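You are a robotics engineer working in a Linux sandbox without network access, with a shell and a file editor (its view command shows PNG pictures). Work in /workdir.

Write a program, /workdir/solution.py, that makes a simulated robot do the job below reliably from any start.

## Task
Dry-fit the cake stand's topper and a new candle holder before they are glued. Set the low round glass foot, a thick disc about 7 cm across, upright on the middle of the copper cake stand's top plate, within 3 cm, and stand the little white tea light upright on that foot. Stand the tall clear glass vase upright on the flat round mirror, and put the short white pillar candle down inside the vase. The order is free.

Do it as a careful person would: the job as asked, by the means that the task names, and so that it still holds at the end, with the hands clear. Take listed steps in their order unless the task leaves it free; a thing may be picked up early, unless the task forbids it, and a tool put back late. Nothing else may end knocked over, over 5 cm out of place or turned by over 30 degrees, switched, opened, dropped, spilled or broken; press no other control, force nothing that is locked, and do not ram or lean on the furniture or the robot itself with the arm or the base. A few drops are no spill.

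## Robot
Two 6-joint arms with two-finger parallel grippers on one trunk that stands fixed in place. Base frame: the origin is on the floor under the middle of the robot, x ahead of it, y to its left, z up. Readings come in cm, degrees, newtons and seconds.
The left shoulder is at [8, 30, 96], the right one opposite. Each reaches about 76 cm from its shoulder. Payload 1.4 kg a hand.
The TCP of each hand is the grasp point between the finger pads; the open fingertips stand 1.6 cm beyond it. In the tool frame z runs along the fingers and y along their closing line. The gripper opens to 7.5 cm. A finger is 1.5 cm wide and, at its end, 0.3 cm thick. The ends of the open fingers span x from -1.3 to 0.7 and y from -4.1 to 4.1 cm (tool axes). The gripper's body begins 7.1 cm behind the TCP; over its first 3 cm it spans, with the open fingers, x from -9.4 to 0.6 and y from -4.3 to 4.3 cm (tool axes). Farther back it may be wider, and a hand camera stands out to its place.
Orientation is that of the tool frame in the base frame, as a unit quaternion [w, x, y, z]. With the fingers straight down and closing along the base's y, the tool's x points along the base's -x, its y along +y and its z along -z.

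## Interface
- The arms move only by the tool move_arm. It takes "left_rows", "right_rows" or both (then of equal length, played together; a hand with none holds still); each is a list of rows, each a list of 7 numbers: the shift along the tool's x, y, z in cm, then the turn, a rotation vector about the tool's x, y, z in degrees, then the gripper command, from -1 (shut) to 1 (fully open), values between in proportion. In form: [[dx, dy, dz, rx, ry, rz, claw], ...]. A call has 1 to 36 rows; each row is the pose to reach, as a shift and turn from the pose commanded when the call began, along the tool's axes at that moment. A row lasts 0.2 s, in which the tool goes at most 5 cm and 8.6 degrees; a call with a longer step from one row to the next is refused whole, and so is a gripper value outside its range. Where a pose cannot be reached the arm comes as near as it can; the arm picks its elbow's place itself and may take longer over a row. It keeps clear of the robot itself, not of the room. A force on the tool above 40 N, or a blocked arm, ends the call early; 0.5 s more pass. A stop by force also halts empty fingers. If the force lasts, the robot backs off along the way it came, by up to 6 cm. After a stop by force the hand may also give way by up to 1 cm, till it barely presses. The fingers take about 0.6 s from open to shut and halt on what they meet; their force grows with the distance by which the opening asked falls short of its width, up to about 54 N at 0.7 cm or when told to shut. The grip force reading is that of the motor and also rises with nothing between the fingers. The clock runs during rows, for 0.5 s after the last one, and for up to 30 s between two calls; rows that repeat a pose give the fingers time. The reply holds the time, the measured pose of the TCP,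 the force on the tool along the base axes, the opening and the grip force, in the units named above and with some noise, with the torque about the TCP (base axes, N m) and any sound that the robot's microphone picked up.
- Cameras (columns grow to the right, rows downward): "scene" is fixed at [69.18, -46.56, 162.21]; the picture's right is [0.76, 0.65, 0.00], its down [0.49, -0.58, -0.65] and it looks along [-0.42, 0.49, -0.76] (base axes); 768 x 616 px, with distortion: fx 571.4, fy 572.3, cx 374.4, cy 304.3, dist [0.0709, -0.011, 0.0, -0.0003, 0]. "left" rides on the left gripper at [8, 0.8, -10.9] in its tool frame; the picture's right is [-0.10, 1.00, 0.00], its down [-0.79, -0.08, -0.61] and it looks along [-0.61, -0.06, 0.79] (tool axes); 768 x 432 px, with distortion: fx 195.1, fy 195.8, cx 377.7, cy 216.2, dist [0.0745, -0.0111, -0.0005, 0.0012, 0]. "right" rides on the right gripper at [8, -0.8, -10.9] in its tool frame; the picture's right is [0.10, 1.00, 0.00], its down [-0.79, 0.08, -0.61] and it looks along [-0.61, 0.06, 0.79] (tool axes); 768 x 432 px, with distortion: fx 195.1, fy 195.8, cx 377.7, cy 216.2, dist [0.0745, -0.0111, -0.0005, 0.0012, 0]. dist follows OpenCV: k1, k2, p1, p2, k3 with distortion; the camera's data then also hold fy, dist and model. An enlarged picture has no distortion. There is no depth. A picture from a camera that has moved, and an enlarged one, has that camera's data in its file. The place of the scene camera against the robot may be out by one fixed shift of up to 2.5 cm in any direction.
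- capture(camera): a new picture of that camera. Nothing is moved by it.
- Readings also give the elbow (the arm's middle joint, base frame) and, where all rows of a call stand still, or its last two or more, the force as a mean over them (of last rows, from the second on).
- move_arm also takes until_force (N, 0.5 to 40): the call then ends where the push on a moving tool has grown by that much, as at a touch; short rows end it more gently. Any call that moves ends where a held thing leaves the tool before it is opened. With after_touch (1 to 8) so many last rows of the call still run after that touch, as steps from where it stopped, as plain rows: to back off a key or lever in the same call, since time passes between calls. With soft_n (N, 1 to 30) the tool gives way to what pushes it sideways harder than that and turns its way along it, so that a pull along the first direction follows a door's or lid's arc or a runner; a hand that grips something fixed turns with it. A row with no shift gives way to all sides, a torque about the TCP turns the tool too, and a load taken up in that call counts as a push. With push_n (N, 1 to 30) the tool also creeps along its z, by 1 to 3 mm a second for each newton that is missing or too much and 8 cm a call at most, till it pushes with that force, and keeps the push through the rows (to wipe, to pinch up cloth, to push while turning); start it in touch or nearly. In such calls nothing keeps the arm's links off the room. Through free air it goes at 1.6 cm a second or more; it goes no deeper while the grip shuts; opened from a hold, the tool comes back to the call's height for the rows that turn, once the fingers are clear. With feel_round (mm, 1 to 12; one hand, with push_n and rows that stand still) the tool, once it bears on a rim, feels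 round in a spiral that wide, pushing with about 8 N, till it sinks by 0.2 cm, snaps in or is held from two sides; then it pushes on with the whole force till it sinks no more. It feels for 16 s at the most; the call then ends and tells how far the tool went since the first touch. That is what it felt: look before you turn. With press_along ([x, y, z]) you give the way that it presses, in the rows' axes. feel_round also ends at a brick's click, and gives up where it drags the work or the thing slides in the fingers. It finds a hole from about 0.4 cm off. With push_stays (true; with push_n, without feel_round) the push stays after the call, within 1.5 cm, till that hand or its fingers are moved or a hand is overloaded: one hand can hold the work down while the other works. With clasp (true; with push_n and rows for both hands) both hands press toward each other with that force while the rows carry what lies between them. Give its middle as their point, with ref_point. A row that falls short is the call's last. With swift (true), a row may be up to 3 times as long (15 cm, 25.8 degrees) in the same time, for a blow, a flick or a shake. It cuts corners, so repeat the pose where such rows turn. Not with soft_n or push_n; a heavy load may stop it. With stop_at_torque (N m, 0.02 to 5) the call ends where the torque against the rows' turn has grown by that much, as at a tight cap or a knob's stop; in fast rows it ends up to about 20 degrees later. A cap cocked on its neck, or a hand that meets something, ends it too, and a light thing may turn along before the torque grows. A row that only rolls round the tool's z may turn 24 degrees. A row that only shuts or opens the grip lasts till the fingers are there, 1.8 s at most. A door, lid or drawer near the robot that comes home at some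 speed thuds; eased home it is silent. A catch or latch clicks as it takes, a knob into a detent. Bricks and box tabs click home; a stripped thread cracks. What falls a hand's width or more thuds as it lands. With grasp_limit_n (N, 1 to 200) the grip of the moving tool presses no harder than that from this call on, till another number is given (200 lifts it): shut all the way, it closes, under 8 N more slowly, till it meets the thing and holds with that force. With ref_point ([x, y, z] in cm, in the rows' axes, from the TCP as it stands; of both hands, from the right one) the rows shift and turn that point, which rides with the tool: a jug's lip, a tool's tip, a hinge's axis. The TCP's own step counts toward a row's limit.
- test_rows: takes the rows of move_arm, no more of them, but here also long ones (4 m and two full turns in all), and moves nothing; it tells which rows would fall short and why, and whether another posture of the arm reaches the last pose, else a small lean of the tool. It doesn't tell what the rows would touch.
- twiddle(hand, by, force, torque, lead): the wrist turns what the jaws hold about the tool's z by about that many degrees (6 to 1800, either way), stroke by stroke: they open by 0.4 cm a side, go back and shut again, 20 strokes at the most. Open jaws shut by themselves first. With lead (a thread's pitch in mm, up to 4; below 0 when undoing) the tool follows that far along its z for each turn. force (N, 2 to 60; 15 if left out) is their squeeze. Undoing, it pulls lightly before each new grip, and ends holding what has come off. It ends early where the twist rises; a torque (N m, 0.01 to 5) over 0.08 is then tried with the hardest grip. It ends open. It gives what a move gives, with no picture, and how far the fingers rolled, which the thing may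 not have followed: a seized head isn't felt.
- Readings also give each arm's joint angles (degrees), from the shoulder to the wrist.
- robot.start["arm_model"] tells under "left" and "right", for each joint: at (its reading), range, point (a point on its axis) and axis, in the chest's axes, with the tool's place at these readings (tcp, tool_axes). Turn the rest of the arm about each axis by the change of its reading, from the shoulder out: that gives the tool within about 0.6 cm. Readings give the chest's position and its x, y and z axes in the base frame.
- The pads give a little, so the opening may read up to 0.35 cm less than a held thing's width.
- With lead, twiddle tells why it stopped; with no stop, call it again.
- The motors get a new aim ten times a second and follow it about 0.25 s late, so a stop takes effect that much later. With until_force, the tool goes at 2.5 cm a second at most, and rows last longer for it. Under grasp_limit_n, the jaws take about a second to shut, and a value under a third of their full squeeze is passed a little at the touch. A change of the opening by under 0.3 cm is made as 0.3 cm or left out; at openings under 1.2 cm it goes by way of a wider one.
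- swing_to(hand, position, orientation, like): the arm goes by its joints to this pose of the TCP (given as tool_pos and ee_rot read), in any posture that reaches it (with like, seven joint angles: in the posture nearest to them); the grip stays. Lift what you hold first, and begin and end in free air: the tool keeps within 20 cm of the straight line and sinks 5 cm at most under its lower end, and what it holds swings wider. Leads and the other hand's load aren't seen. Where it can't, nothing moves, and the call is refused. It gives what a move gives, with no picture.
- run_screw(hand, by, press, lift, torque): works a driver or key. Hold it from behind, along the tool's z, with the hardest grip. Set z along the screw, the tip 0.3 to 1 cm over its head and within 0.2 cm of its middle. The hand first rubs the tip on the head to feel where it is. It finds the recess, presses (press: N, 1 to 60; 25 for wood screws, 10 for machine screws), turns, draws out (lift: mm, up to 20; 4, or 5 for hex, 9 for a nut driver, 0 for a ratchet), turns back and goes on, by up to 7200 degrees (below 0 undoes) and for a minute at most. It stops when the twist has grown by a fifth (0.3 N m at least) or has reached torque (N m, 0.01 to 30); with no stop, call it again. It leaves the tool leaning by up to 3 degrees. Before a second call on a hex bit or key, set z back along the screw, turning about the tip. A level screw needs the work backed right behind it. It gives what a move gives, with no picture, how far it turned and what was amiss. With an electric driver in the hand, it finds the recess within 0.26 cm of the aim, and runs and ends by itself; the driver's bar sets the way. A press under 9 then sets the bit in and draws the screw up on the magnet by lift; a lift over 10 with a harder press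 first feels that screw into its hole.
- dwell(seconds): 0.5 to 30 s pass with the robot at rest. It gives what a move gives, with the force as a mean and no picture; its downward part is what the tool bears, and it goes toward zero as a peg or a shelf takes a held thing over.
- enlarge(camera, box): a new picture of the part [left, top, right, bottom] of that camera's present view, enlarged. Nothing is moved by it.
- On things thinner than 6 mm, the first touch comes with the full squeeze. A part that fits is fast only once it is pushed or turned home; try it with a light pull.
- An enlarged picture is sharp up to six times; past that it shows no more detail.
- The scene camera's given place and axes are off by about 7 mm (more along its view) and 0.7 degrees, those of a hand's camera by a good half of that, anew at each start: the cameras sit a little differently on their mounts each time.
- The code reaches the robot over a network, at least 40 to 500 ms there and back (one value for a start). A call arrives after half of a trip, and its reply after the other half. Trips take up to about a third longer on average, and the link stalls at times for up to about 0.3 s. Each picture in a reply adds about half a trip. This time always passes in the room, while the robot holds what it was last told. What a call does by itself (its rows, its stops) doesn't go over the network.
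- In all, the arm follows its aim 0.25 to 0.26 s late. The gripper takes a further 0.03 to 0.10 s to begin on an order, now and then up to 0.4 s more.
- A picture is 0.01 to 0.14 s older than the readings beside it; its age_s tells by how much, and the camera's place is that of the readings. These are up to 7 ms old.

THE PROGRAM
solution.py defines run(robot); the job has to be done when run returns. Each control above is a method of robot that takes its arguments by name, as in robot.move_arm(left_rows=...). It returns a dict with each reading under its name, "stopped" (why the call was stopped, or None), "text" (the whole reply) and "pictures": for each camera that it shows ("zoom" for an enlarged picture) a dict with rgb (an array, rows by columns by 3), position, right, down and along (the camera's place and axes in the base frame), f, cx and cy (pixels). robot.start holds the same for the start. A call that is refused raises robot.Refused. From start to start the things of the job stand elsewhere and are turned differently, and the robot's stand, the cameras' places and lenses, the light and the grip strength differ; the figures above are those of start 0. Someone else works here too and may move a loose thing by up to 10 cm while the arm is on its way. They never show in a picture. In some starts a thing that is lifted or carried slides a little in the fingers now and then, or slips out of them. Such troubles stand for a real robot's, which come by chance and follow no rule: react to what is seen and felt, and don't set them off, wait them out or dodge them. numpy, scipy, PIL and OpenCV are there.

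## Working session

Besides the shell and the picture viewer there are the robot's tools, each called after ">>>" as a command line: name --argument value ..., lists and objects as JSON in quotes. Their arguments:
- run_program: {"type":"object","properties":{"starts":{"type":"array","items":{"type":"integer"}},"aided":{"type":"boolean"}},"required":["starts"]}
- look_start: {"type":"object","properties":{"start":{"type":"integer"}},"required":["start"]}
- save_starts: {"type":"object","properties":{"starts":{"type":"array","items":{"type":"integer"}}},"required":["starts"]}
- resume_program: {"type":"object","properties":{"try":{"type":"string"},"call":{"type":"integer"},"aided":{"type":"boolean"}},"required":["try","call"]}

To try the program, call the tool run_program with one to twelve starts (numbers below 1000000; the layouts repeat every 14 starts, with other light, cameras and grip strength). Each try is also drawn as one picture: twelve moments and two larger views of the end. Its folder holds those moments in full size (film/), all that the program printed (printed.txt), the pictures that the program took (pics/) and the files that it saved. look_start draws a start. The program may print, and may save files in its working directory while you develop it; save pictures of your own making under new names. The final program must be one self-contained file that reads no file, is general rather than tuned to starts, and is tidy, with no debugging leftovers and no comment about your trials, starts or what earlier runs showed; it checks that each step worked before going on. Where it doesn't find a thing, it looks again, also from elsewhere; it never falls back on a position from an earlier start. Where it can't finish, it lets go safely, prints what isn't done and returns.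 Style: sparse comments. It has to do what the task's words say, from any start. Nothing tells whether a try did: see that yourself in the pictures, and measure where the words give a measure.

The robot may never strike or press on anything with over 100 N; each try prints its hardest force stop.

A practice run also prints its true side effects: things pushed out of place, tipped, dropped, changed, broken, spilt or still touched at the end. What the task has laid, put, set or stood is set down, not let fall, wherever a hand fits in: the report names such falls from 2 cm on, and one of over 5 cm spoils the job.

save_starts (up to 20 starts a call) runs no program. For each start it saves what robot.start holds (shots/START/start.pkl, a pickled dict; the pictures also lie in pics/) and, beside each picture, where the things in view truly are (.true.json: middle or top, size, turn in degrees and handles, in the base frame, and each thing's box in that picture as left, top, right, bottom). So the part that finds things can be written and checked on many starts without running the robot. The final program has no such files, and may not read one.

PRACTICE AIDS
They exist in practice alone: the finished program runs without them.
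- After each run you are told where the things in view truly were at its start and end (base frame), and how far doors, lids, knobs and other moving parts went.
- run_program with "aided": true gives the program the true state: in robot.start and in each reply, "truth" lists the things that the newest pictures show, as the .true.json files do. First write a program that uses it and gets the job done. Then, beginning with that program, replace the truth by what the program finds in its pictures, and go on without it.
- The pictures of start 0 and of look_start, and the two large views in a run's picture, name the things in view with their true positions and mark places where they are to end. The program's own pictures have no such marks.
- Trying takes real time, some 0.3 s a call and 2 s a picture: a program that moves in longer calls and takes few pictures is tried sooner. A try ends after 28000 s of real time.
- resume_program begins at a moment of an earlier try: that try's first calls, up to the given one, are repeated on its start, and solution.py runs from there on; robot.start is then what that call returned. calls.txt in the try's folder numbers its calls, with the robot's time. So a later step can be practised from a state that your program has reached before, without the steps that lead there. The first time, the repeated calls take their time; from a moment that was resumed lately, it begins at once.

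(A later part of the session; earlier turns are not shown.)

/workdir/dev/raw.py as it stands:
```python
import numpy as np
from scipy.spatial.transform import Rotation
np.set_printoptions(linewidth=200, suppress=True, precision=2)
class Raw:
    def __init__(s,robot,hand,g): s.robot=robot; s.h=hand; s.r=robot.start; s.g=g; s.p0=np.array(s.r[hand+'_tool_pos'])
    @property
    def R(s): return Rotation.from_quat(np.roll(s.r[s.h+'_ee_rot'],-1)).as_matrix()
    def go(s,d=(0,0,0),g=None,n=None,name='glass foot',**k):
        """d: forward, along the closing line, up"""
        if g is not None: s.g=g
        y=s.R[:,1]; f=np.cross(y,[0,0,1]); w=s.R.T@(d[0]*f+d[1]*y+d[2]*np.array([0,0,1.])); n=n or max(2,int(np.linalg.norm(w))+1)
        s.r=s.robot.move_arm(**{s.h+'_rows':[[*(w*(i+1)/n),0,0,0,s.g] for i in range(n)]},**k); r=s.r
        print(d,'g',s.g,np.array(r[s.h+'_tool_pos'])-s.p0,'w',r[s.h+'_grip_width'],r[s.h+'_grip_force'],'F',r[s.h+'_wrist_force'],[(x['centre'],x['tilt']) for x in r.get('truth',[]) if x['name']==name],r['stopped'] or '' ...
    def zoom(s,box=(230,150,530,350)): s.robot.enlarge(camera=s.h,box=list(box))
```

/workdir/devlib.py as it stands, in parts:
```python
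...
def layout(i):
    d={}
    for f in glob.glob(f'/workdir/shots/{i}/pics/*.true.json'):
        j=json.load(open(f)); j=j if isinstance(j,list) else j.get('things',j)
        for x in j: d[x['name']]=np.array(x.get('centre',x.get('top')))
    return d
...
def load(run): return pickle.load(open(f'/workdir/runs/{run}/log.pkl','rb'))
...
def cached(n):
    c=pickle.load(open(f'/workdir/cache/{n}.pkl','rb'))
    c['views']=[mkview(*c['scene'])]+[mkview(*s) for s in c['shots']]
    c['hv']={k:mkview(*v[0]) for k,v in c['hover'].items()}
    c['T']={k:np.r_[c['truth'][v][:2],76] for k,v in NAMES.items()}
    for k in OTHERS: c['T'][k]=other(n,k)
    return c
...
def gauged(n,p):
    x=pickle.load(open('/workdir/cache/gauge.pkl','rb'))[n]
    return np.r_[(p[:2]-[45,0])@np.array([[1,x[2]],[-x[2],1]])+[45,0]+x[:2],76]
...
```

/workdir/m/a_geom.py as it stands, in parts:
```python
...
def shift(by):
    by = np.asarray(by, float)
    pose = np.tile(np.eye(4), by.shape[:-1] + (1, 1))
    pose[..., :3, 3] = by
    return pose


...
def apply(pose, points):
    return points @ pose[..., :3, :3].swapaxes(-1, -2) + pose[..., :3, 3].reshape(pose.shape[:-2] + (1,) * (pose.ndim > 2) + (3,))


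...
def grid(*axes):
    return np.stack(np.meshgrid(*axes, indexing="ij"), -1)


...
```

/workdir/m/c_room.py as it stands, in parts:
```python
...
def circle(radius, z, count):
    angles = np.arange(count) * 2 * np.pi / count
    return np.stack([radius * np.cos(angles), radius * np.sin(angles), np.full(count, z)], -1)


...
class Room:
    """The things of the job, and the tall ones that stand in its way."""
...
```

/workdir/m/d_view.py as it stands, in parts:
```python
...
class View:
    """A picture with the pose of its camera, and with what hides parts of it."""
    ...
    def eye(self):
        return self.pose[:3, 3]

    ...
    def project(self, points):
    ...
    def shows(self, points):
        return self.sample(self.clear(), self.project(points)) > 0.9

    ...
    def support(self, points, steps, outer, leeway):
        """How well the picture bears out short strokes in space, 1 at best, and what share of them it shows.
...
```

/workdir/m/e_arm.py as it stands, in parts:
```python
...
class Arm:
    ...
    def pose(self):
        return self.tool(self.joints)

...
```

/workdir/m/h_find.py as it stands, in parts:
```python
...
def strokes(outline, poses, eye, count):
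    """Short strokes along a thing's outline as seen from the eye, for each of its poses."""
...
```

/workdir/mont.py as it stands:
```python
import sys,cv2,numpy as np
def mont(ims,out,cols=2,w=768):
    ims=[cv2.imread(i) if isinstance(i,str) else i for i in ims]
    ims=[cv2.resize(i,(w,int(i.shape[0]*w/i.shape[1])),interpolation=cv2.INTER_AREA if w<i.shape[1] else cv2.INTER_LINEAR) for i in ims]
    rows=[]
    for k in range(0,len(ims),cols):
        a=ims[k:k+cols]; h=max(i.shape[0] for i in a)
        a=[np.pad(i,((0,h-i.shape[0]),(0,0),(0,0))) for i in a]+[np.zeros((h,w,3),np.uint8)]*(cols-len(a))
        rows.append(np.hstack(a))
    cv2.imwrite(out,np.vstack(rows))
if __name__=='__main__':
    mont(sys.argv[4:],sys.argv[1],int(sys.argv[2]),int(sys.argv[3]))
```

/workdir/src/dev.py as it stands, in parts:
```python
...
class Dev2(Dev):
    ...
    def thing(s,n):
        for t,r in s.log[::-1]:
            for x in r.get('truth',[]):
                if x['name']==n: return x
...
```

>>> run_program --starts '[2,11]' --aided true

```text
start 2: the program ran to its end; ended at 132 s after 100 calls; force stops 0; side effects: vase foot was dropped, not set down; glass foot was let fall 16 cm into its place; picture: runs/019_start2/film.png
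truly, at the start (base frame, cm): glass foot middle [54.5, 6.9, 77.2], turned -6.0 degrees; cake stand's top plate top [38.5, 20.3, 97.6], turned -46.0 degrees; tea light middle [29.1, -3.8, 77.8], turned 120.0 degrees; glass foot's top top [54.5, 6.9, 78.5], turned -6.0 degrees; glass vase middle [47.2, -23.5, 85.0], turned 8.0 degrees; round mirror top [42.4, -7.1, 76.3], turned -45.0 degrees; short pillar candle middle [64.3, -7.7, 80.7], turned -53.0 degrees; cake stand middle [38.5, 20.1, 87.5], turned -46.0 degrees; loaded glue stick middle [46.7, 35.7, 77.6], slid to 0.0 (shut 0.0, open 9.6); glue gun switch middle [50.2, 37.4, 79.0], slid to 0.6 (shut 0.0, open 0.6); glue gun middle [55.2, 39.2, 77.3], turned -9.0 degrees; glue gun trigger middle [53.2, 38.8, 77.3], turned to -0.0 degrees (shut 0.0, open 17.0); wire stand middle [59.3, 35.8, 77.4], turned to -0.0 degrees (shut 0.0, open 75.0); short candle holder middle [64.5, 27.9, 85.8], turned -25.0 degrees; bead trim middle [41.9, 7.0, 77.2]; tall candle holder middle [65.1, 36.9, 87.8], turned -5.0 degrees
truly, at the end (base frame, cm): glass foot middle [55.0, 7.2, 77.2], turned -8.0 degrees; cake stand's top plate top [38.5, 20.3, 97.6], turned -46.0 degrees; tea light middle [29.1, -3.8, 77.8], turned 120.0 degrees; glass foot's top top [55.0, 7.2, 78.5], turned -8.0 degrees; glass vase middle [47.2, -23.5, 85.0], turned 8.0 degrees; round mirror top [42.4, -7.1, 76.3], turned -45.0 degrees; short pillar candle middle [64.3, -7.7, 80.7], turned -53.0 degrees; cake stand middle [38.5, 20.1, 87.5], turned -46.0 degrees; bead trim middle [41.9, 7.0, 77.2]; gem middle [66.7, 1.1, 76.7], turned -123.0 degrees; short candle holder middle [64.5, 27.9, 85.8], turned -25.0 degrees; round mirror middle [42.4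, -7.1, 76.1], turned -45.0 degrees; gem middle [70.0, 4.4, 76.7], turned -122.0 degrees; gem middle [70.2, -1.9, 76.7], turned -81.0 degrees; ribbon spool middle [70.6, 21.2, 78.9], turned -45.0 degrees; gem tray middle [71.8, -0.4, 76.6], turned -45.0 degrees
truly, parts that move: loaded glue stick slides from 0 (shut) to 96 (open) mm: 0 at the start, 0 to 0 on the way, 0 at the end; glue gun switch slides from 0 (shut) to 6 (open) mm: 6 at the start, 6 to 6 on the way, 6 at the end; glue gun trigger turns from 0 (shut) to 17 (open) degrees: -0 at the start, -0 to -0 on the way, -0 at the end; wire stand turns from 0 (shut) to 75 (open) degrees: -0 at the start, -0 to -0 on the way, -0 at the end
the left arm was stopped

start 11: the program ran to its end; ended at 170 s after 108 calls; force stops 0; side effects: vase foot is still touched; picture: runs/019_start11/film.png
truly, at the start (base frame, cm): glass foot middle [52.1, 9.7, 77.2], turned 174.0 degrees; cake stand's top plate top [34.8, 16.8, 97.6], turned -45.0 degrees; tea light middle [32.0, -4.5, 77.8], turned -91.0 degrees; glass foot's top top [52.1, 9.7, 78.5], turned 174.0 degrees; glass vase middle [48.9, -29.6, 85.0], turned -95.0 degrees; round mirror top [38.9, -10.6, 76.3], turned -45.0 degrees; short pillar candle middle [55.2, -1.4, 80.7], turned -45.0 degrees; loaded glue stick middle [43.2, 32.2, 77.6], slid to 0.0 (shut 0.0, open 9.6); glue gun switch middle [46.7, 33.8, 79.0], slid to 0.6 (shut 0.0, open 0.6); cake stand middle [34.9, 16.6, 87.5], turned -45.0 degrees; glue gun middle [51.6, 35.7, 77.3], turned -9.0 degrees; glue gun trigger middle [49.7, 35.2, 77.3], turned to -0.0 degrees (shut 0.0, open 17.0); wire stand middle [55.8, 32.2, 77.4], turned to -0.0 degrees (shut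 0.0, open 75.0); tall candle holder middle [61.5, 33.4, 87.8], turned -5.0 degrees; short candle holder middle [60.9, 24.4, 85.8], turned -25.0 degrees; round mirror middle [38.9, -10.6, 76.1], turned -45.0 degrees
truly, at the end (base frame, cm): glass foot middle [34.6, 16.3, 103.4], turned 104.0 degrees; cake stand's top plate top [34.8, 16.8, 97.6], turned -45.0 degrees; tea light middle [32.0, -4.5, 77.8], turned -91.0 degrees; glass foot's top top [34.6, 16.3, 104.6], turned 104.0 degrees; glass vase middle [48.9, -29.6, 85.0], turned -95.0 degrees; round mirror top [38.9, -10.6, 76.3], turned -45.0 degrees; short pillar candle middle [55.2, -1.4, 80.7], turned -45.0 degrees; cake stand middle [34.9, 16.6, 87.5], turned -45.0 degrees; bead trim middle [38.3, 3.5, 77.2]; loaded glue stick middle [43.2, 32.2, 77.6], slid to 0.0 (shut 0.0, open 9.6); glue gun switch middle [46.7, 33.8, 79.0], slid to 0.6 (shut 0.0, open 0.6); short candle holder middle [60.9, 24.4, 85.8], turned -25.0 degrees; glue gun middle [51.6, 35.7, 77.3], turned -9.0 degrees; glue gun trigger middle [49.7, 35.2, 77.3], turned to -0.0 degrees (shut 0.0, open 17.0); tall candle holder middle [61.5, 33.4, 87.8], turned -5.0 degrees; wire stand middle [55.8, 32.2, 77.4], turned to -0.0 degrees (shut 0.0, open 75.0)
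truly, parts that move: loaded glue stick slides from 0 (shut) to 96 (open) mm: 0 at the start, 0 to 0 on the way, 0 at the end; glue gun switch slides from 0 (shut) to 6 (open) mm: 6 at the start, 6 to 6 on the way, 6 at the end; glue gun trigger turns from 0 (shut) to 17 (open) degrees: -0 at the start, -0 to -0 on the way, -0 at the end; wire stand turns from 0 (shut) to 75 (open) degrees: -0 at the start, -0 to -0 on the way, -0 at the end
the cake stand is not where it was
```

```bash
cd /workdir && grep -v "tie " runs/019_start2/trace.txt | tail -n +12; echo; tail -n +30 runs/019_start11/trace.txt; tail -5 runs/019_start2/calls.txt | cut -c1-300
```

```text
[51]    route left gaps 7.4 6.9 11.0
[58]    route left gaps 11.0 10.9 10.9
[65]    route left gaps 10.9 10.6 10.6
[72]    route left gaps 10.6 4.8 11.2
[80]   sight cake stand n 75 views 9 fit 0.13 [39.87 19.62 76.  ] each [ 0.15  0.12  0.1   0.01  0.12 -0.02  0.    0.04  0.05] true [38.5 20.3 76. ] None
[80]   sight candle holder n 75 views 9 fit 0.33 [65.56 26.91 76.  ] each [ 0.38  0.05  0.28  0.22  0.23  0.16 -0.02  0.24  0.24] true None None
[80]   sight candle holder n 75 views 9 fit 0.25 [66.31 35.97 76.  ] each [ 0.22 -0.    0.03  0.26  0.03  0.28  0.    0.07  0.12] true None None
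[80]   sight ribbon spool n 75 views 9 fit 0.37 [71.57 20.15 76.  ] each [0.32 0.07 0.31 0.3  0.33 0.09 0.16 0.32 0.31] true None None
[80]   sight cake stand n 75 views 9 fit 0.13 [39.87 19.62 76.  ] each [ 0.15  0.12  0.1   0.01  0.12 -0.02  0.    0.04  0.05] true [38.5 20.3 76. ] None
[80]   sight mirror n 75 views 9 fit 0.62 [43.37 -7.5  76.  ] each [0.77 0.62 0.6  0.26 0.39 0.55 0.65 0.39 0.36] true [42.4 -7.1 76. ] None
[80]   sight vase n 75 views 9 fit 0.27 [ 47.84 -23.9   76.  ] each [0.22 0.22 0.15 0.18 0.15 0.24 0.23 0.16 0.17] true [ 47.2 -23.5  76. ] 0
[80]   sight pillar candle n 75 views 9 fit 0.41 [64.95 -8.44 76.  ] each [0.51 0.28 0.2  0.29 0.21 0.3  0.32 0.33 0.08] true [64.3 -7.7 76. ] 0
[80]   sight glass foot n 75 views 9 fit 0.42 [55.38  6.23 76.  ] each [0.42 0.32 0.34 0.39 0.37 0.08 0.34 0.38 0.28] true [54.5   6.9  75.98] 0
[80]   sight tea light n 75 views 9 fit 0.36 [30.12 -4.11 76.  ] each [0.38 0.28 0.17 0.   0.3  0.09 0.21 0.21 0.19] true [29.1 -3.8 76. ] 0
[80] MOVE glass foot left cost 1.6 pitch 25 head 30
[80]    route right gaps 11.2 11.2 11.2
[82]    fingers (7.5,) 7.5 0.0 moved [-0.09 -0.05 -0.07] 
[82]    route left gaps 11.2 2.6 2.6
[83]    settle err [-0.1  -0.08 -0.11] rot 0.2
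[92]   sight vase n 5 views 2 fit 0.20 [ 47.74 -23.98  76.  ] each [0.   0.21] true [ 47.2 -23.5  76. ] 0
[92]   sight pillar candle n 5 views 2 fit 0.37 [65.02 -8.44 76.  ] each [0.1  0.54] true [64.3 -7.7 76. ] 0
[92]   sight glass foot n 7 views 2 fit 0.43 [55.46  6.18 76.  ] each [0.44 0.37] true [54.5   6.9  75.98] 0
[92]   close glass foot True [-0.02  0.02 -0.  ] 0.38
[93]    glide err [-0.   -0.04  0.03] z 81.0 F [1.4, -0.3, 0.9]
[93]    settle err [-0.   -0.04  0.03] rot 0.4
[94]    glide err [ 0.1  -0.14  0.72] z 76.9 F [-2.3, 1.6, 2.9]
[95]    fingers (0, 30) 7.04 27.4 moved [0.01 0.05 0.  ] 
[96]    glide err [-0.46  0.17 -1.13] z 80.6 F [0.2, 0.3, -2.6]
[97]    settle err [-0.03 -0.02  0.07] rot 0.3
[99]   hold glass foot True [-0.19 -0.02  0.49  0.79 -1.83  0.  ] 0.31 at [55.89  6.26 78.73] tilt 1.9 true [54.6   6.8  78.88] 1 w 7.04
[99]    route left gaps 2.6 2.6 2.8
[100] TROUBLE the left arm was stopped | stopped in row 10 (left hand): the held thing left the tool; the commanded pose is now the measured one
cpu 42

[76]   sight candle holder n 75 views 9 fit 0.28 [61.53 33.21 76.  ] each [ 0.27 -0.02  0.13  0.3   0.14  0.3   0.    0.19  0.11] true None None
[76]   sight ribbon spool n 75 views 9 fit 0.37 [67.05 17.57 76.  ] each [0.43 0.13 0.38 0.35 0.39 0.25 0.15 0.18 0.15] true None None
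[76]   sight cake stand n 75 views 9 fit 0.14 [34.91 16.24 76.  ] each [ 0.14  0.14  0.16  0.    0.13 -0.    0.    0.09  0.01] true [34.8 16.8 76. ] None
[76]   sight mirror n 75 views 9 fit 0.66 [ 39.06 -10.66  76.  ] each [0.78 0.68 0.44 0.41 0.59 0.59 0.81 0.41 0.34] true [ 38.9 -10.6  76. ] None
[76]   sight vase n 75 views 9 fit 0.29 [ 49.09 -29.48  76.  ] each [0.24 0.15 0.15 0.23 0.13 0.24 0.23 0.22 0.23] true [ 48.9 -29.6  76. ] 0
[76]   sight pillar candle n 75 views 9 fit 0.54 [55.15 -1.44 76.  ] each [0.43 0.33 0.55 0.43 0.45 0.41 0.48 0.38 0.13] true [55.2 -1.4 76. ] 0
[76]   sight glass foot n 75 views 9 fit 0.36 [52.09  9.67 76.  ] each [ 0.35  0.35  0.38  0.37  0.37 -0.    0.2   0.35  0.32] true [52.1   9.7  75.98] 0
[76]   sight tea light n 75 views 9 fit 0.38 [32.15 -4.58 76.  ] each [0.38 0.35 0.29 0.   0.26 0.26 0.3  0.31 0.23] true [32.  -4.5 76. ] 0
[76] MOVE glass foot left cost 3.1 pitch 10 head 40
[77]    fingers (7.5,) 7.49 0.1 moved [-0.05 -0.04 -0.07] 
[77]    route left gaps 11.2 2.3 2.3
[79]    settle err [ 0.15  0.   -0.02] rot 0.5
[80]    tie 54 [ 0.29 -0.14  0.07]
[86]   sight vase n 5 views 2 fit 0.25 [ 49.05 -29.49  76.  ] each [0.   0.26] true [ 48.9 -29.6  76. ] 0
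[86]   sight pillar candle n 5 views 2 fit 0.32 [55.18 -1.58 76.  ] each [-0.04  0.57] true [55.2 -1.4 76. ] 0
[86]   sight glass foot n 7 views 2 fit 0.38 [52.14  9.67 76.  ] each [0.47 0.28] true [52.1   9.7  75.98] 0
[86]   close glass foot True [-0.08  0.08 -0.  ] 0.27
[87]    glide err [ 0.02 -0.02 -0.  ] z 81.0 F [-9.4, 3.4, 0.3]
[87]    settle err [ 0.02 -0.02 -0.  ] rot 0.1
[88]    glide err [0.13 0.01 0.67] z 76.9 F [6.8, -4.0, 3.5]
[89]    fingers (0, 30) 7.03 26.7 moved [-0.05 -0.01 -0.02] 
[90]    glide err [-0.35  0.25 -1.13] z 80.6 F [2.7, -1.2, -4.1]
[91]    settle err [ 0.09 -0.07  0.4 ] rot 0.0
[93]   hold glass foot True [-0.01  0.    0.22  0.39 -1.93 -0.  ] 0.38 at [52.23  9.66 79.16] tilt 2.0 true [52.1   9.7  79.28] 0 w 7.03
[93]    route left gaps 2.3 2.3 2.8
[95]    settle err [-0.02  0.03  0.25] rot 0.3
[97]   hold glass foot True [ 0.41  0.07 -0.16  0.89 -5.59 -0.  ] 0.16 at [ 34.7   16.43 102.06] tilt 5.7 true [ 34.6   16.3  102.28] 2 w 7.03
[98]    tie 104 [-0.11  0.04 -0.02]
[104]   sight vase n 5 views 2 fit 0.27 [ 49.05 -29.49  76.  ] each [0.22 0.26] true [ 48.9 -29.6  76. ] 0
[104]   sight pillar candle n 5 views 2 fit 0.45 [55.22 -1.54 76.  ] each [0.25 0.59] true [55.2 -1.4 76. ] 0
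[104]   sight cake stand n 7 views 2 fit 0.07 [34.94 16.58 76.  ] each [-0.01  0.14] true [34.8 16.8 76. ] None
[108]   sight cake stand n 5 views 2 fit 0.08 [34.88 16.38 76.  ] each [0.04 0.12] true [34.8 16.8 76. ] None
[108]   sight cake stand n 31 views 2 fit 0.08 [34.88 16.38 76.  ] each [0.04 0.12] true [34.8 16.8 76. ] None
[108] TROUBLE the cake stand is not where it was | None
cpu 42
96 126.6 s move_arm
97 128.2 s move_arm
98 128.4 s capture
99 128.7 s enlarge
100 132.1 s move_arm
```

View /workdir/runs/019_start2/film.png

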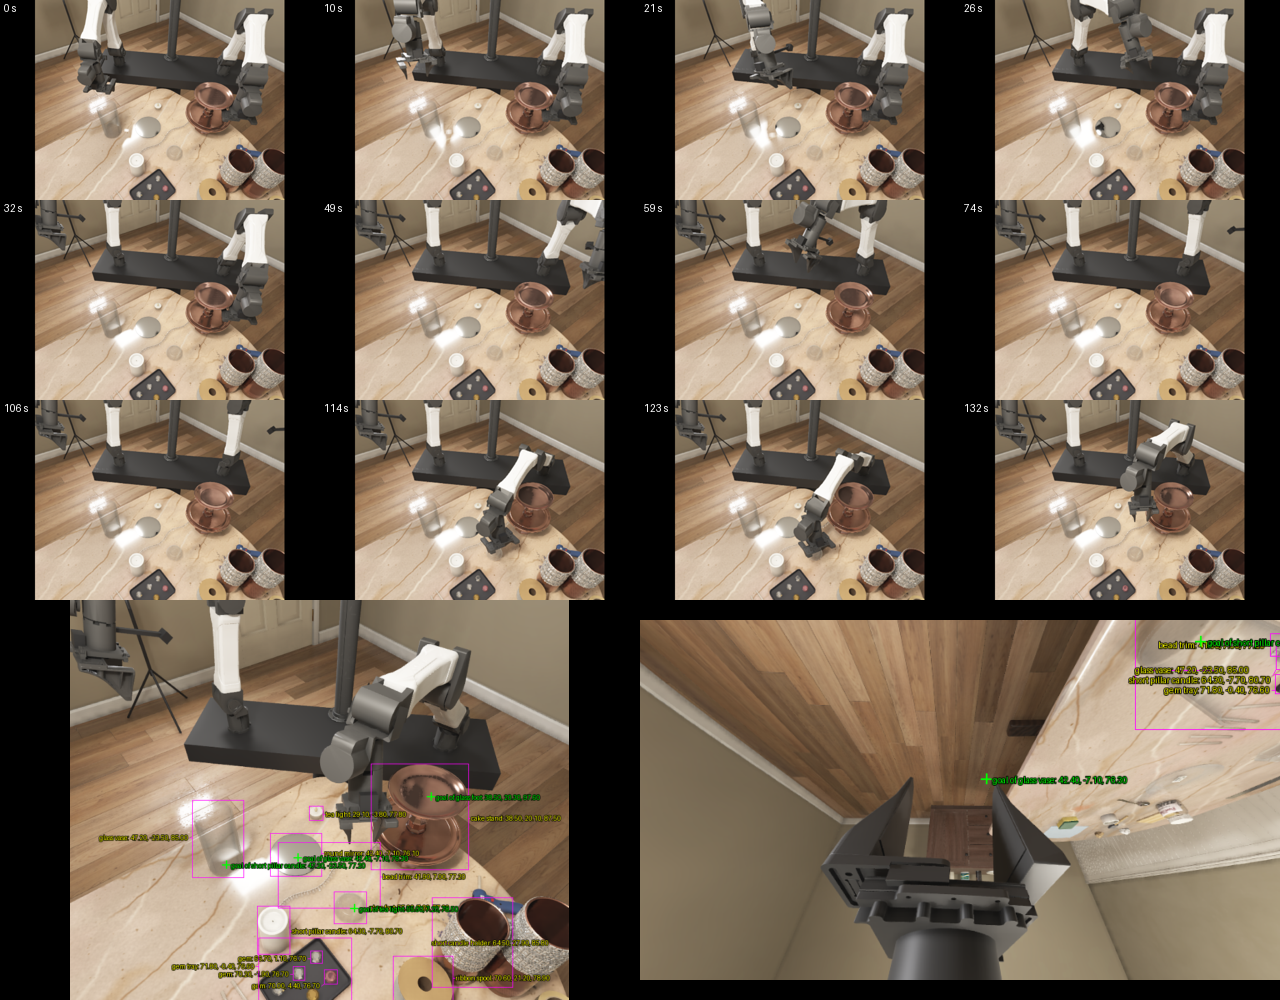

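```bash
cd /workdir && python3 - <<'E'
from devlib import *
import cv2
from mont import mont
ims=[]
for run in ('019_start2','019_start11'):
    log,notes=load(run)
    if run.endswith('2'):
        for i in range(94,len(log)):
            n,k,r=log[i]
            if n=='move_arm': print(i,r['left_tool_pos'],r['left_grip_width'],r['left_grip_force'],r['left_wrist_force'],[(x['centre'],x.get('tilt')) for x in r['truth'] if x['name']=='glass foot'])
        print(log[-1][2]['text'][:900]); print(np.round(log[-1][1]['left_rows'][:12],1))
    for i,t,k in notes:
        if t=='hold': ims.append(cv2.imdecode(k['view'][0],1)[...,::-1])
mont(ims,'v/a.png',2,700)
E
```

```text
94 [53.89, 6.6, 77.62] 7.5 0.4 [-2.3, 1.6, 2.9] [([54.5, 6.9, 77.2], 0)]
95 [53.9, 6.65, 77.62] 7.04 27.4 [3.4, -2.3, 3.4] [([54.6, 6.8, 77.2], 0)]
96 [53.41, 6.84, 79.54] 7.04 27.1 [0.2, 0.3, -2.6] [([54.2, 7.0, 78.9], 2)]
97 [53.83, 6.65, 80.71] 7.04 26.5 [1.7, -2.0, -2.9] [([54.6, 6.8, 80.1], 1)]
100 [51.19, 7.75, 98.25] 4.35 0.1 [-0.7, 1.7, -2.1] [([55.0, 7.2, 77.2], 0)]
time: 132.1
left_tool_pos: [51.19, 7.75, 98.25]
left_ee_rot: [0.222, -0.063, 0.972, 0.05]
left_wrist_force: [-0.7, 1.7, -2.1]
left_ft_torque: [-0.02, 0.03, -0.03]
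left_grip_width: 4.35
left_grip_force: 0.1
left_joint angles: [29.6, 51.4, 0.0, 30.0, 79.6, 108.5, 33.8]
left_elbow: [25.7, 18.78, 112.51]
right_tool_pos: [22.76, -49.56, 107.13]
right_ee_rot: [0.154, 0.408, 0.896, -0.086]
right_wrist_force: [-0.3, -0.4, -0.1]
right_ft_torque: [0.0, -0.01, -0.04]
right_grip_width: 7.48
right_grip_force: 0.3
right_joint angles: [-48.3, -8.6, 0.0, 91.2, 77.1, 91.8, 0.4]
right_elbow: [4.71, -28.5, 122.11]
left joints allow a turn about the tool's z of: [20.0, -80.0]
chest position: [-0.0, 0.01, 96.0]
chest axes: [[1.0, 0.0, 0.0], [0.0, 1.0, 0.0], [0.0, 0.0, 1.0]]
heard: thud
stopped in row 10 (left hand): the held thing left the tool; the commanded pose is now the measured one
[[ -0.1   0.   -0.5   0.    0.1   0.5  -1. ]
 [ -0.5   0.   -1.7   0.7   0.    2.1  -1. ]
 [ -1.2   0.2  -3.7   1.7  -0.2   4.6  -1. ]
 [ -1.9   0.5  -5.7   2.6  -0.6   7.1  -1. ]
 [ -2.5   0.8  -7.7   3.6  -1.    9.7  -1. ]
 [ -3.1   1.2  -9.7   4.5  -1.5  12.3  -1. ]
 [ -3.7   1.7 -11.7   5.4  -2.   14.8  -1. ]
 [ -4.2   2.3 -13.7   6.3  -2.6  17.4  -1. ]
 [ -4.6   3.  -15.6   7.2  -3.2  20.   -1. ]
 [ -4.9   3.8 -17.5   8.   -3.5  22.6  -1. ]
 [ -4.6   4.5 -19.4   9.7  -2.7  24.5  -1. ]
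 [ -4.2   5.3 -21.4  11.6  -2.1  26.3  -1. ]]
```

View /workdir/v/a.png

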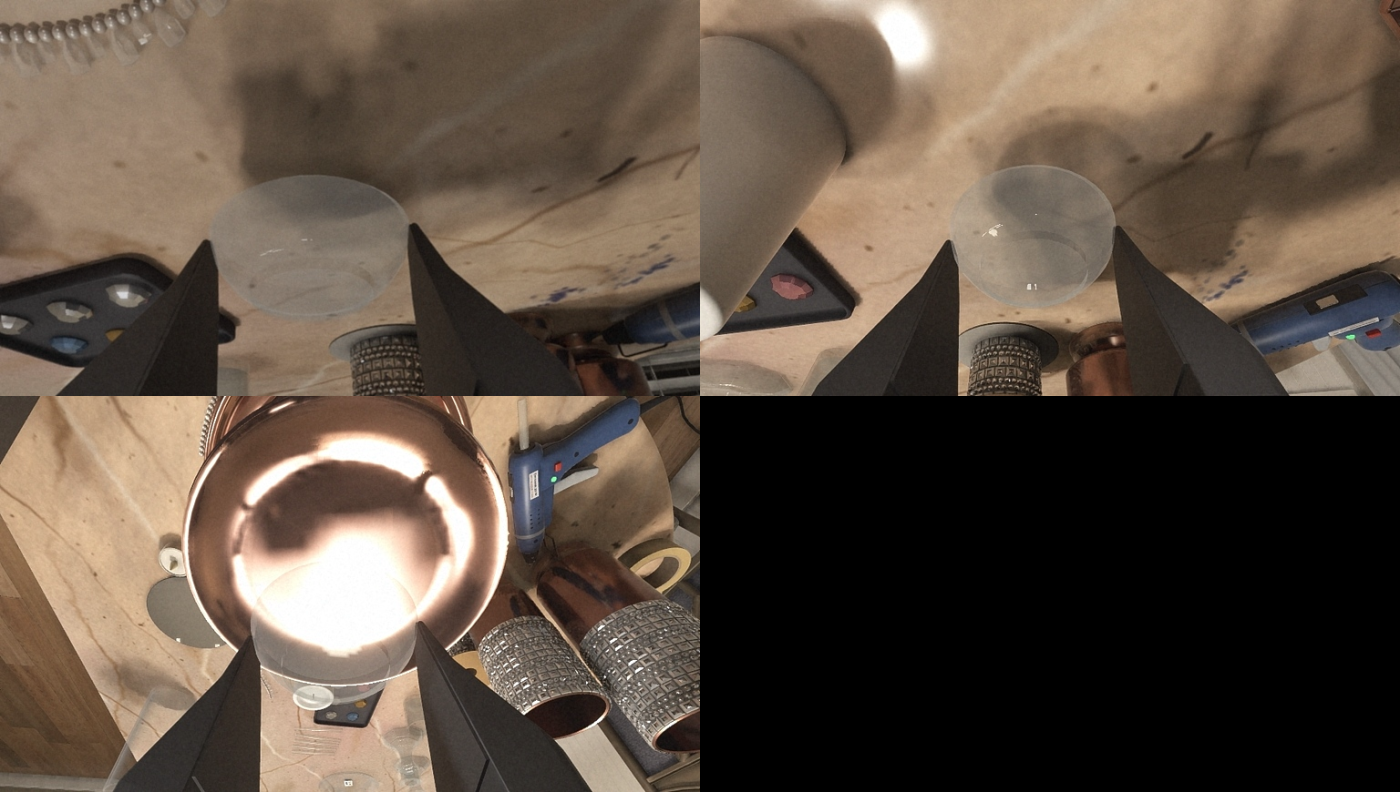

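```bash
cd /workdir && cat dev/raw.py - > solution.py <<'E'
def run(robot):
    a=Raw(robot,'left',1)
    a.go(g=-1,grasp_limit_n=200)
    a.go((0,0,3)); a.go((0,0,5)); a.go((0,0,5)); a.go((0,0,5)); a.go((0,0,5)); a.go((0,0,-12),n=5); a.go((0,0,12),n=5)
E
```

```text
(no output)
```

>>> resume_program --try "019_start2" --call 94 --aided true

```text
start 2: the program ran to its end; ended at 135 s after 8 calls; force stops 0; side effects: vase foot was dropped, not set down; glass foot was let fall 8 cm into its place; picture: runs/020_start2/film.png
truly, at the start (base frame, cm): glass foot middle [54.5, 6.9, 77.2], turned -6.0 degrees; cake stand's top plate top [38.5, 20.3, 97.6], turned -46.0 degrees; tea light middle [29.1, -3.8, 77.8], turned 120.0 degrees; glass foot's top top [54.5, 6.9, 78.5], turned -6.0 degrees; glass vase middle [47.2, -23.5, 85.0], turned 8.0 degrees; round mirror top [42.4, -7.1, 76.3], turned -45.0 degrees; short pillar candle middle [64.3, -7.7, 80.7], turned -53.0 degrees; cake stand middle [38.5, 20.1, 87.5], turned -46.0 degrees; loaded glue stick middle [46.7, 35.7, 77.6], slid to 0.0 (shut 0.0, open 9.6); glue gun switch middle [50.2, 37.4, 79.0], slid to 0.6 (shut 0.0, open 0.6); glue gun middle [55.2, 39.2, 77.3], turned -9.0 degrees; glue gun trigger middle [53.2, 38.8, 77.3], turned to -0.0 degrees (shut 0.0, open 17.0); wire stand middle [59.3, 35.8, 77.4], turned to -0.0 degrees (shut 0.0, open 75.0); short candle holder middle [64.5, 27.9, 85.8], turned -25.0 degrees; bead trim middle [41.9, 7.0, 77.2]; tall candle holder middle [65.1, 36.9, 87.8], turned -5.0 degrees
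truly, at the end (base frame, cm): glass foot middle [56.0, 8.8, 77.2], turned -5.0 degrees; cake stand's top plate top [38.5, 20.3, 97.6], turned -46.0 degrees; tea light middle [29.1, -3.8, 77.8], turned 120.0 degrees; glass foot's top top [56.0, 8.8, 78.5], turned -5.0 degrees; glass vase middle [47.2, -23.5, 85.0], turned 8.0 degrees; round mirror top [42.4, -7.1, 76.3], turned -45.0 degrees; short pillar candle middle [64.3, -7.7, 80.7], turned -53.0 degrees; bead trim middle [41.9, 7.0, 77.2]; gem middle [66.7, 1.1, 76.7], turned -123.0 degrees; gem middle [70.0, 4.4, 76.7], turned -122.0 degrees; cake stand middle [38.5, 20.1, 87.5], turned -46.0 degrees; gem middle [70.2, -1.9, 76.7], turned -81.0 degrees; round mirror middle [42.4, -7.1, 76.1], turned -45.0 degrees; gem tray middle [71.8, -0.4, 76.6], turned -45.0 degrees; gem middle [73.7, 1.4, 76.7], turned -80.0 degrees; short candle holder middle [64.5, 27.9, 85.8], turned -25.0 degrees
truly, parts that move: loaded glue stick slides from 0 (shut) to 96 (open) mm: 0 at the start, 0 to 0 on the way, 0 at the end; glue gun switch slides from 0 (shut) to 6 (open) mm: 6 at the start, 6 to 6 on the way, 6 at the end; glue gun trigger turns from 0 (shut) to 17 (open) degrees: -0 at the start, -0 to -0 on the way, -0 at the end; wire stand turns from 0 (shut) to 75 (open) degrees: -0 at the start, -0 to -0 on the way, -0 at the end
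(0, 0, 0) g -1 [-0.01  0.03  0.03] w 7.0 56.1 F [-1.8, 0.6, 3.1] [([54.6, 6.8, 77.2], 0)] 
(0, 0, 3) g -1 [-0.95  0.48  0.51] w 6.96 54.3 F [-1.3, 1.3, -3.3] [([53.7, 7.3, 77.4], 3)] 
(0, 0, 5) g -1 [-0.62  0.13  6.08] w 6.96 55.0 F [0.8, 0.0, -2.3] [([54.4, 6.9, 82.8], 2)] 
(0, 0, 5) g -1 [-0.9   0.27  9.85] w 6.96 54.3 F [-5.1, 2.9, -1.4] [([54.6, 7.1, 86.4], 2)] 
(0, 0, 5) g -1 [-0.92  0.53 10.89] w 6.96 54.7 F [-1.3, 1.2, -1.0] [([54.6, 7.1, 87.7], 2)] 
(0, 0, 5) g -1 [-0.97  0.66 11.06] w 6.96 54.9 F [0.4, 0.7, -2.1] [([54.5, 7.2, 88.0], 2)] 
(0, 0, -12) g -1 [-0.9   0.49  4.05] w 0.0 43.7 F [-0.4, 1.3, -0.2] [([56.0, 8.8, 77.2], 0)] stopped in row 4 (left hand): the held thing left the tool; the commanded pose is now the measured one
(0, 0, 12) g -1 [-1.05  0.43 11.51] w 0.0 43.6 F [-3.2, 0.1, 0.3] [([56.0, 8.8, 77.2], 0)]
```

```bash
cd /workdir && cat runs/020_start2/calls.txt | tail -10; cat dev/raw.py - > solution.py <<'E'
def run(robot):
    a=Raw(robot,'left',-1)
    a.go((0,0,2))
    for k in range(4):
        a.go((0,0,5),n=2); a.go((0,0,-5),n=2)
    robot.dwell(seconds=20)
    for k in range(2):
        a.go((0,0,5),n=2); a.go((0,0,-5),n=2)
    a.zoom()
E
```

```text
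93 120.1 s move_arm
94 122.6 s move_arm
95 124.4 s move_arm
96 125.8 s move_arm
97 127.7 s move_arm
98 129.4 s move_arm
99 130.5 s move_arm
100 131.6 s move_arm
101 133.4 s move_arm
102 134.9 s move_arm
```

>>> resume_program --try "019_start11" --call 91 --aided true

```text
start 11: the program ran to its end; ended at 190 s after 15 calls; force stops 0; side effects: vase foot is still touched; picture: runs/021_start11/film.png
truly, at the start (base frame, cm): glass foot middle [52.1, 9.7, 77.2], turned 174.0 degrees; cake stand's top plate top [34.8, 16.8, 97.6], turned -45.0 degrees; tea light middle [32.0, -4.5, 77.8], turned -91.0 degrees; glass foot's top top [52.1, 9.7, 78.5], turned 174.0 degrees; glass vase middle [48.9, -29.6, 85.0], turned -95.0 degrees; round mirror top [38.9, -10.6, 76.3], turned -45.0 degrees; short pillar candle middle [55.2, -1.4, 80.7], turned -45.0 degrees; loaded glue stick middle [43.2, 32.2, 77.6], slid to 0.0 (shut 0.0, open 9.6); glue gun switch middle [46.7, 33.8, 79.0], slid to 0.6 (shut 0.0, open 0.6); cake stand middle [34.9, 16.6, 87.5], turned -45.0 degrees; glue gun middle [51.6, 35.7, 77.3], turned -9.0 degrees; glue gun trigger middle [49.7, 35.2, 77.3], turned to -0.0 degrees (shut 0.0, open 17.0); wire stand middle [55.8, 32.2, 77.4], turned to -0.0 degrees (shut 0.0, open 75.0); tall candle holder middle [61.5, 33.4, 87.8], turned -5.0 degrees; short candle holder middle [60.9, 24.4, 85.8], turned -25.0 degrees; round mirror middle [38.9, -10.6, 76.1], turned -45.0 degrees
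truly, at the end (base frame, cm): glass foot middle [51.7, 9.9, 83.1], turned 174.0 degrees; cake stand's top plate top [34.8, 16.8, 97.6], turned -45.0 degrees; tea light middle [32.0, -4.5, 77.8], turned -91.0 degrees; glass foot's top top [51.7, 9.9, 84.3], turned 174.0 degrees; glass vase middle [48.9, -29.6, 85.0], turned -95.0 degrees; round mirror top [38.9, -10.6, 76.3], turned -45.0 degrees; short pillar candle middle [55.2, -1.4, 80.7], turned -45.0 degrees; bead trim middle [38.3, 3.5, 77.2]; short candle holder middle [60.9, 24.4, 85.8], turned -25.0 degrees; ribbon spool middle [67.1, 17.6, 78.9], turned -45.0 degrees; gem middle [63.1, -2.4, 76.7], turned -123.0 degrees; gem middle [66.5, 0.9, 76.7], turned -122.0 degrees; cake stand middle [34.9, 16.6, 87.5], turned -45.0 degrees; gem middle [66.6, -5.4, 76.7], turned -81.0 degrees; gem tray middle [68.2, -3.9, 76.6], turned -45.0 degrees; gem middle [70.2, -2.1, 76.7], turned -80.0 degrees
truly, parts that move: loaded glue stick slides from 0 (shut) to 96 (open) mm: 0 at the start, 0 to 0 on the way, 0 at the end; glue gun switch slides from 0 (shut) to 6 (open) mm: 6 at the start, 6 to 6 on the way, 6 at the end; glue gun trigger turns from 0 (shut) to 17 (open) degrees: -0 at the start, -0 to -0 on the way, -0 at the end; wire stand turns from 0 (shut) to 75 (open) degrees: -0 at the start, -0 to -0 on the way, -0 at the end
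(0, 0, 2) g -1 [-0.01  0.02  1.82] w 7.03 26.9 F [11.4, -5.2, -1.3] [([52.1, 9.8, 82.3], 0)] 
(0, 0, 5) g -1 [ 0.33 -0.18  8.61] w 7.03 26.4 F [4.1, -0.9, 0.6] [([52.5, 9.6, 89.2], 2)] 
(0, 0, -5) g -1 [-0.2   0.08  1.66] w 7.03 26.2 F [10.1, -4.3, -0.1] [([51.9, 9.8, 82.2], 0)] 
(0, 0, 5) g -1 [-0.07  0.12  7.76] w 7.03 26.8 F [-4.6, 1.5, -3.7] [([52.0, 9.8, 88.3], 1)] 
(0, 0, -5) g -1 [-0.32  0.23  1.93] w 7.03 26.3 F [13.8, -6.3, -1.8] [([51.7, 9.9, 82.4], 0)] 
(0, 0, 5) g -1 [-0.12  0.13  7.71] w 7.03 26.6 F [-8.9, 4.0, -3.4] [([52.0, 9.8, 88.3], 1)] 
(0, 0, -5) g -1 [-0.34  0.19  2.09] w 7.03 26.2 F [-4.0, 0.9, -1.9] [([51.7, 9.9, 82.6], 0)] 
(0, 0, 5) g -1 [-0.23  0.21  7.83] w 7.03 26.6 F [-13.5, 5.7, -3.3] [([51.9, 9.8, 88.4], 1)] 
(0, 0, -5) g -1 [-0.53  0.17  1.96] w 7.03 27.1 F [10.0, -5.1, -0.8] [([51.6, 10.0, 82.5], 0)] 
(0, 0, 5) g -1 [-0.5   0.19  7.14] w 7.03 26.2 F [6.4, -2.8, -1.4] [([51.6, 9.9, 87.7], 0)] 
(0, 0, -5) g -1 [-0.48  0.17  2.4 ] w 7.03 26.9 F [3.8, -1.7, -0.6] [([51.6, 9.9, 82.9], 0)] 
(0, 0, 5) g -1 [-0.41  0.31  7.7 ] w 7.03 26.4 F [-11.8, 4.7, -4.5] [([51.7, 9.9, 88.3], 1)] 
(0, 0, -5) g -1 [-0.36  0.29  2.54] w 7.03 26.7 F [8.3, -4.4, -0.5] [([51.7, 9.9, 83.1], 1)]
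```

```bash
cd /workdir && cat >> devlib.py <<'E'
def unpack(p):
    import cv2
    from d_view import View
    rgb=cv2.imdecode(p[0],1); return View({'rgb':rgb,'f':p[1][0],'fy':p[1][1],'cx':p[2][0],'cy':p[2][1],'dist':p[3]},p[5],p[6],None if p[4] is None else p[4].astype(np.float32))
def overlay(v,thing,pose,size=400,pad=1.5,gain=1,show=True):
    import cv2
    from h_find import strokes,grid,apply
    r=thing.radius+pad; P=v.project(apply(pose,grid([-r,r],[-r,r],[0,thing.height]).reshape(-1,3))).clip(0,v.size); m=(P.min(0)+P.max(0))/2; s=size/max(10,(P.max(0)-P.min(0)).max())
    M=np.c_[np.eye(2)*s,size/2-m*s]; im=cv2.warpAffine(v.rgb[...,::-1],M,(size,size),flags=cv2.INTER_CUBIC)
    if gain!=1:
        med=np.median(im.reshape(-1,3),0); im=np.clip((im-med)*gain+150,0,255).astype(np.uint8)
    if show:
        L=strokes(thing.outline,pose[None],v.eye,12)[0][0]
        for q,ok in zip(v.project(L)*s+M[:,2],v.shows(L)): cv2.circle(im,tuple(np.clip(q*16,-1e5,1e5).astype(int)),16,(0,200,0) if ok else (0,0,255),-1,cv2.LINE_AA,4)
    return im
E
python3 - <<'E'
from devlib import *
from i_eyes import *
from mont import mont
j=json.load(open(glob.glob('shots/0/pics/*scene.true.json')[0])); j=j if isinstance(j,list) else j.get('things',j)
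for x in j:
    if 'stand' in x['name']: print(x)
log,notes=load('019_start11'); room=Room()
k=[k for i,t,k in notes if t=='sight' and k['thing']=='cake stand'][0]
P=shift([34.91,16.24,76])
ims=[overlay(unpack(v),room.stand,P,600) for v in k['views']]
c=cached(11); ims+=[overlay(c['views'][i],room.stand,shift(gauged(11,c['T']['stand'])),600) for i in (0,1,2,4)]
mont(ims,'v/a.png',3,600)
E
```

```text
{'name': "cake stand's top plate", 'top': [38.3, 20.3, 97.6], 'size': [8.0, 8.0], 'yaw': -45.0}
{'name': 'cake stand', 'centre': [38.4, 20.1, 87.5], 'size': [20.2, 20.6, 22.9], 'yaw': -45.0, 'tilt': 0, 'foot_top_z': [76.0, 98.9], 'box': [426, 198, 545, 337]}
{'name': 'wire stand', 'centre': [59.3, 35.8, 77.4], 'handles': [[60.9, 35.8, 77.4]], 'moves': 'turns', 'axis': [0.02, 0.06, 1.0], 'pivot': [57.3, 35.4, 77.4], 'now': -0.0, 'shut_open': [0.0, 75.0]}
```

View /workdir/v/a.png

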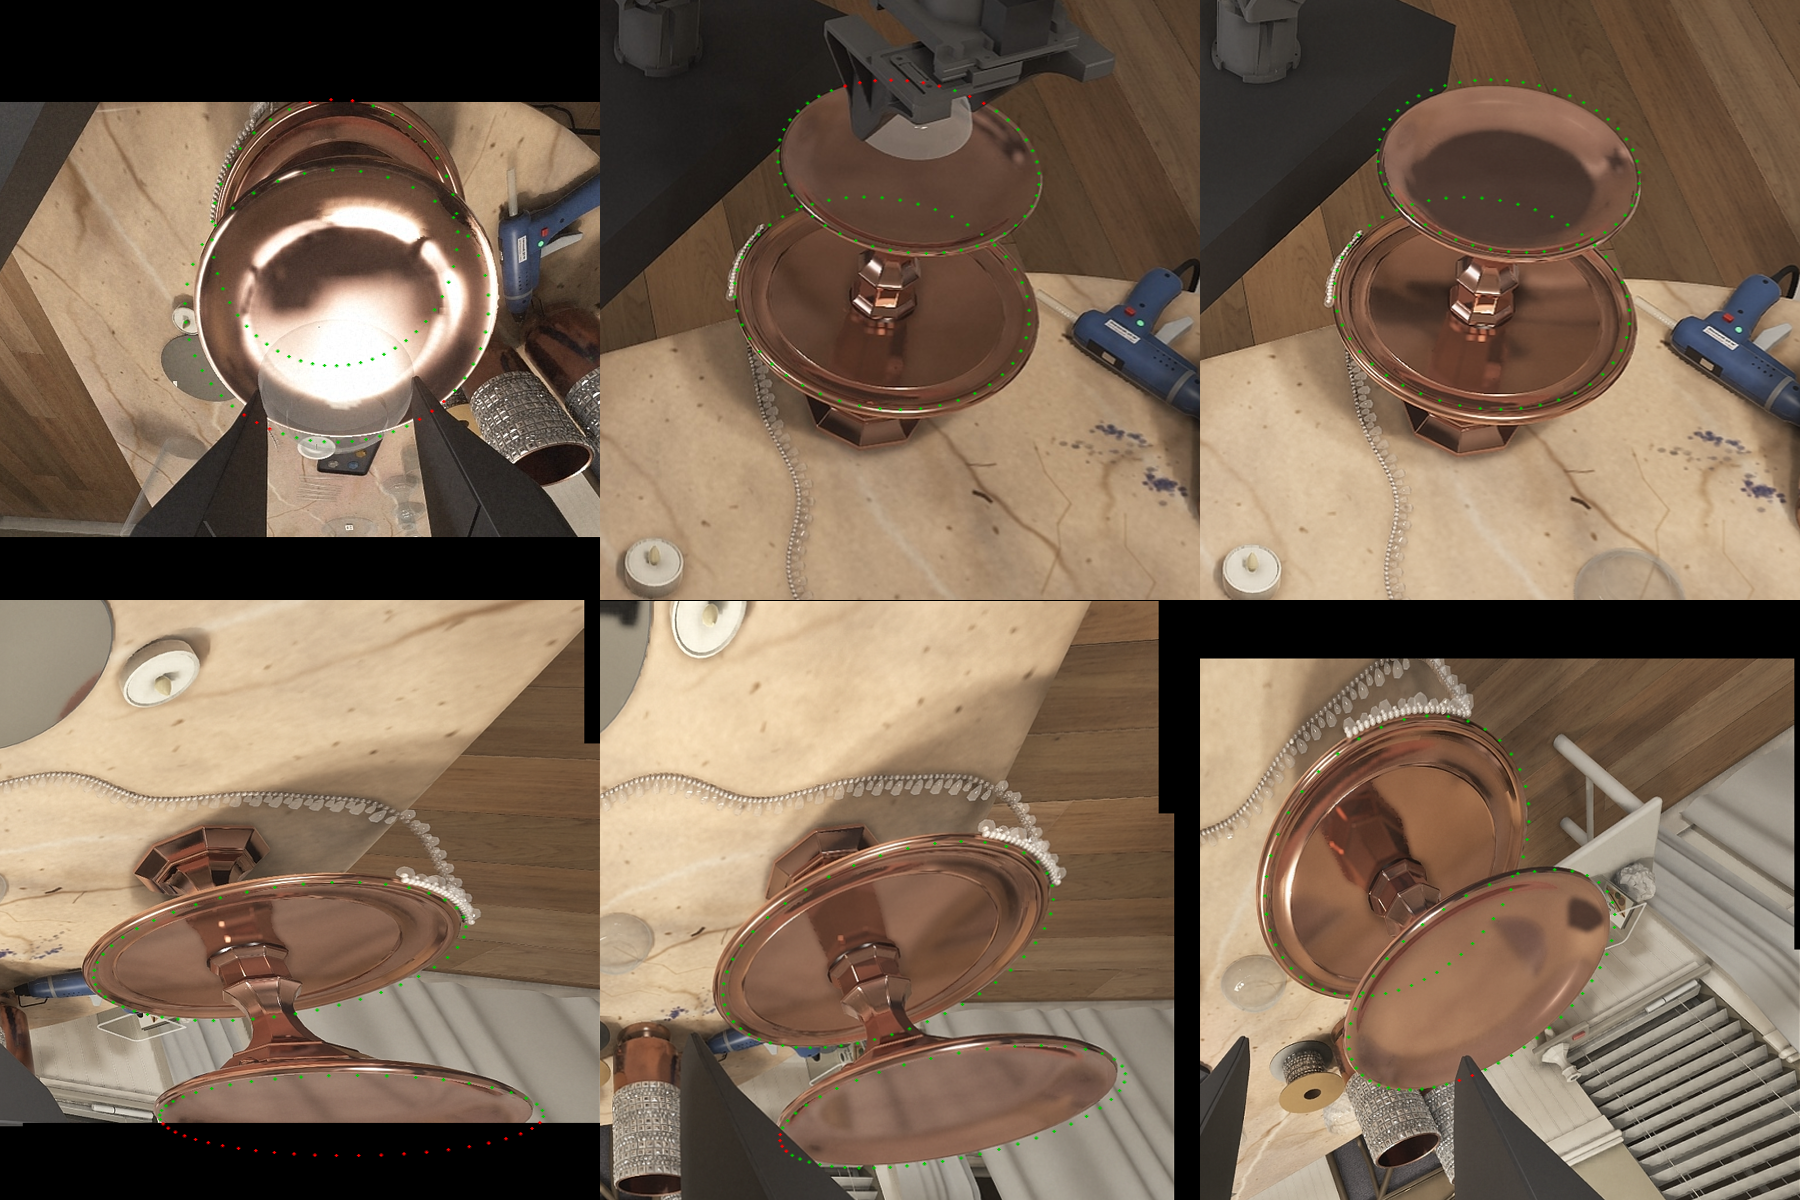

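```bash
cd /workdir && cat > t2.py <<'E'
from devlib import *
from i_eyes import *
room=Room(); data=[]
for n in (0,2,4,7,11,13):
    c=cached(n); L=layout(n); P=shift(gauged(n,L['cake stand']))
    data.append((P,[v for v in c['views'] if v.shows(P[:3,3]+[0,0,15])]))
def sc(outline):
    return np.mean([np.mean([v.support(*strokes(outline,P[None],v.eye,16),0.12)[0][0] for v in vs]) for P,vs in data])
for rs,zs in ((np.arange(7.6,8.41,.1),np.arange(21.9,23.11,.2)),(np.arange(9.6,10.51,.1),np.arange(9.9,11.51,.2))):
    print('   ',rs)
    for z in zs: print('%.1f'%z,np.array([sc([(0,[(r,z)])]) for r in rs]))
E
python3 t2.py
```

```text
    [7.6 7.7 7.8 7.9 8.  8.1 8.2 8.3 8.4]
21.9 [-0.02 -0.03 -0.03 -0.03 -0.02 -0.02 -0.01 -0.    0.  ]
22.1 [ 0.03  0.01 -0.01 -0.02 -0.03 -0.03 -0.02 -0.01 -0.  ]
22.3 [ 0.02  0.03  0.02  0.01  0.   -0.01 -0.01 -0.02 -0.01]
22.5 [ 0.02  0.03  0.06  0.06  0.04  0.02  0.01  0.   -0.01]
22.7 [ 0.04  0.06  0.08  0.08  0.07  0.05  0.03  0.01 -0.01]
22.9 [ 0.06  0.07  0.06  0.05  0.05  0.04  0.03  0.01 -0.02]
23.1 [ 0.03  0.02  0.02  0.   -0.   -0.    0.01  0.   -0.  ]
    [ 9.6  9.7  9.8  9.9 10.  10.1 10.2 10.3 10.4 10.5]
9.9 [-0.01 -0.01 -0.01 -0.   -0.   -0.    0.   -0.   -0.01 -0.01]
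10.1 [ 0.   -0.02 -0.01 -0.01 -0.01 -0.    0.    0.01 -0.   -0.  ]
10.3 [ 0.04  0.03 -0.   -0.02 -0.01 -0.01 -0.01  0.    0.    0.  ]
10.5 [ 0.01  0.02  0.03  0.01  0.    0.01  0.01  0.01  0.   -0.  ]
10.7 [-0.01  0.01  0.03  0.04  0.04  0.03  0.03  0.03  0.02 -0.  ]
10.9 [ 0.01  0.03  0.04  0.04  0.06  0.06  0.04  0.03  0.01 -0.01]
11.1 [ 0.04  0.06  0.06  0.05  0.03  0.03  0.02 -0.01 -0.01 -0.01]
11.3 [ 0.03  0.03  0.03  0.04  0.02 -0.   -0.01 -0.02 -0.02 -0.02]
11.5 [ 0.01  0.   -0.    0.    0.    0.   -0.01 -0.01 -0.01 -0.01]
```

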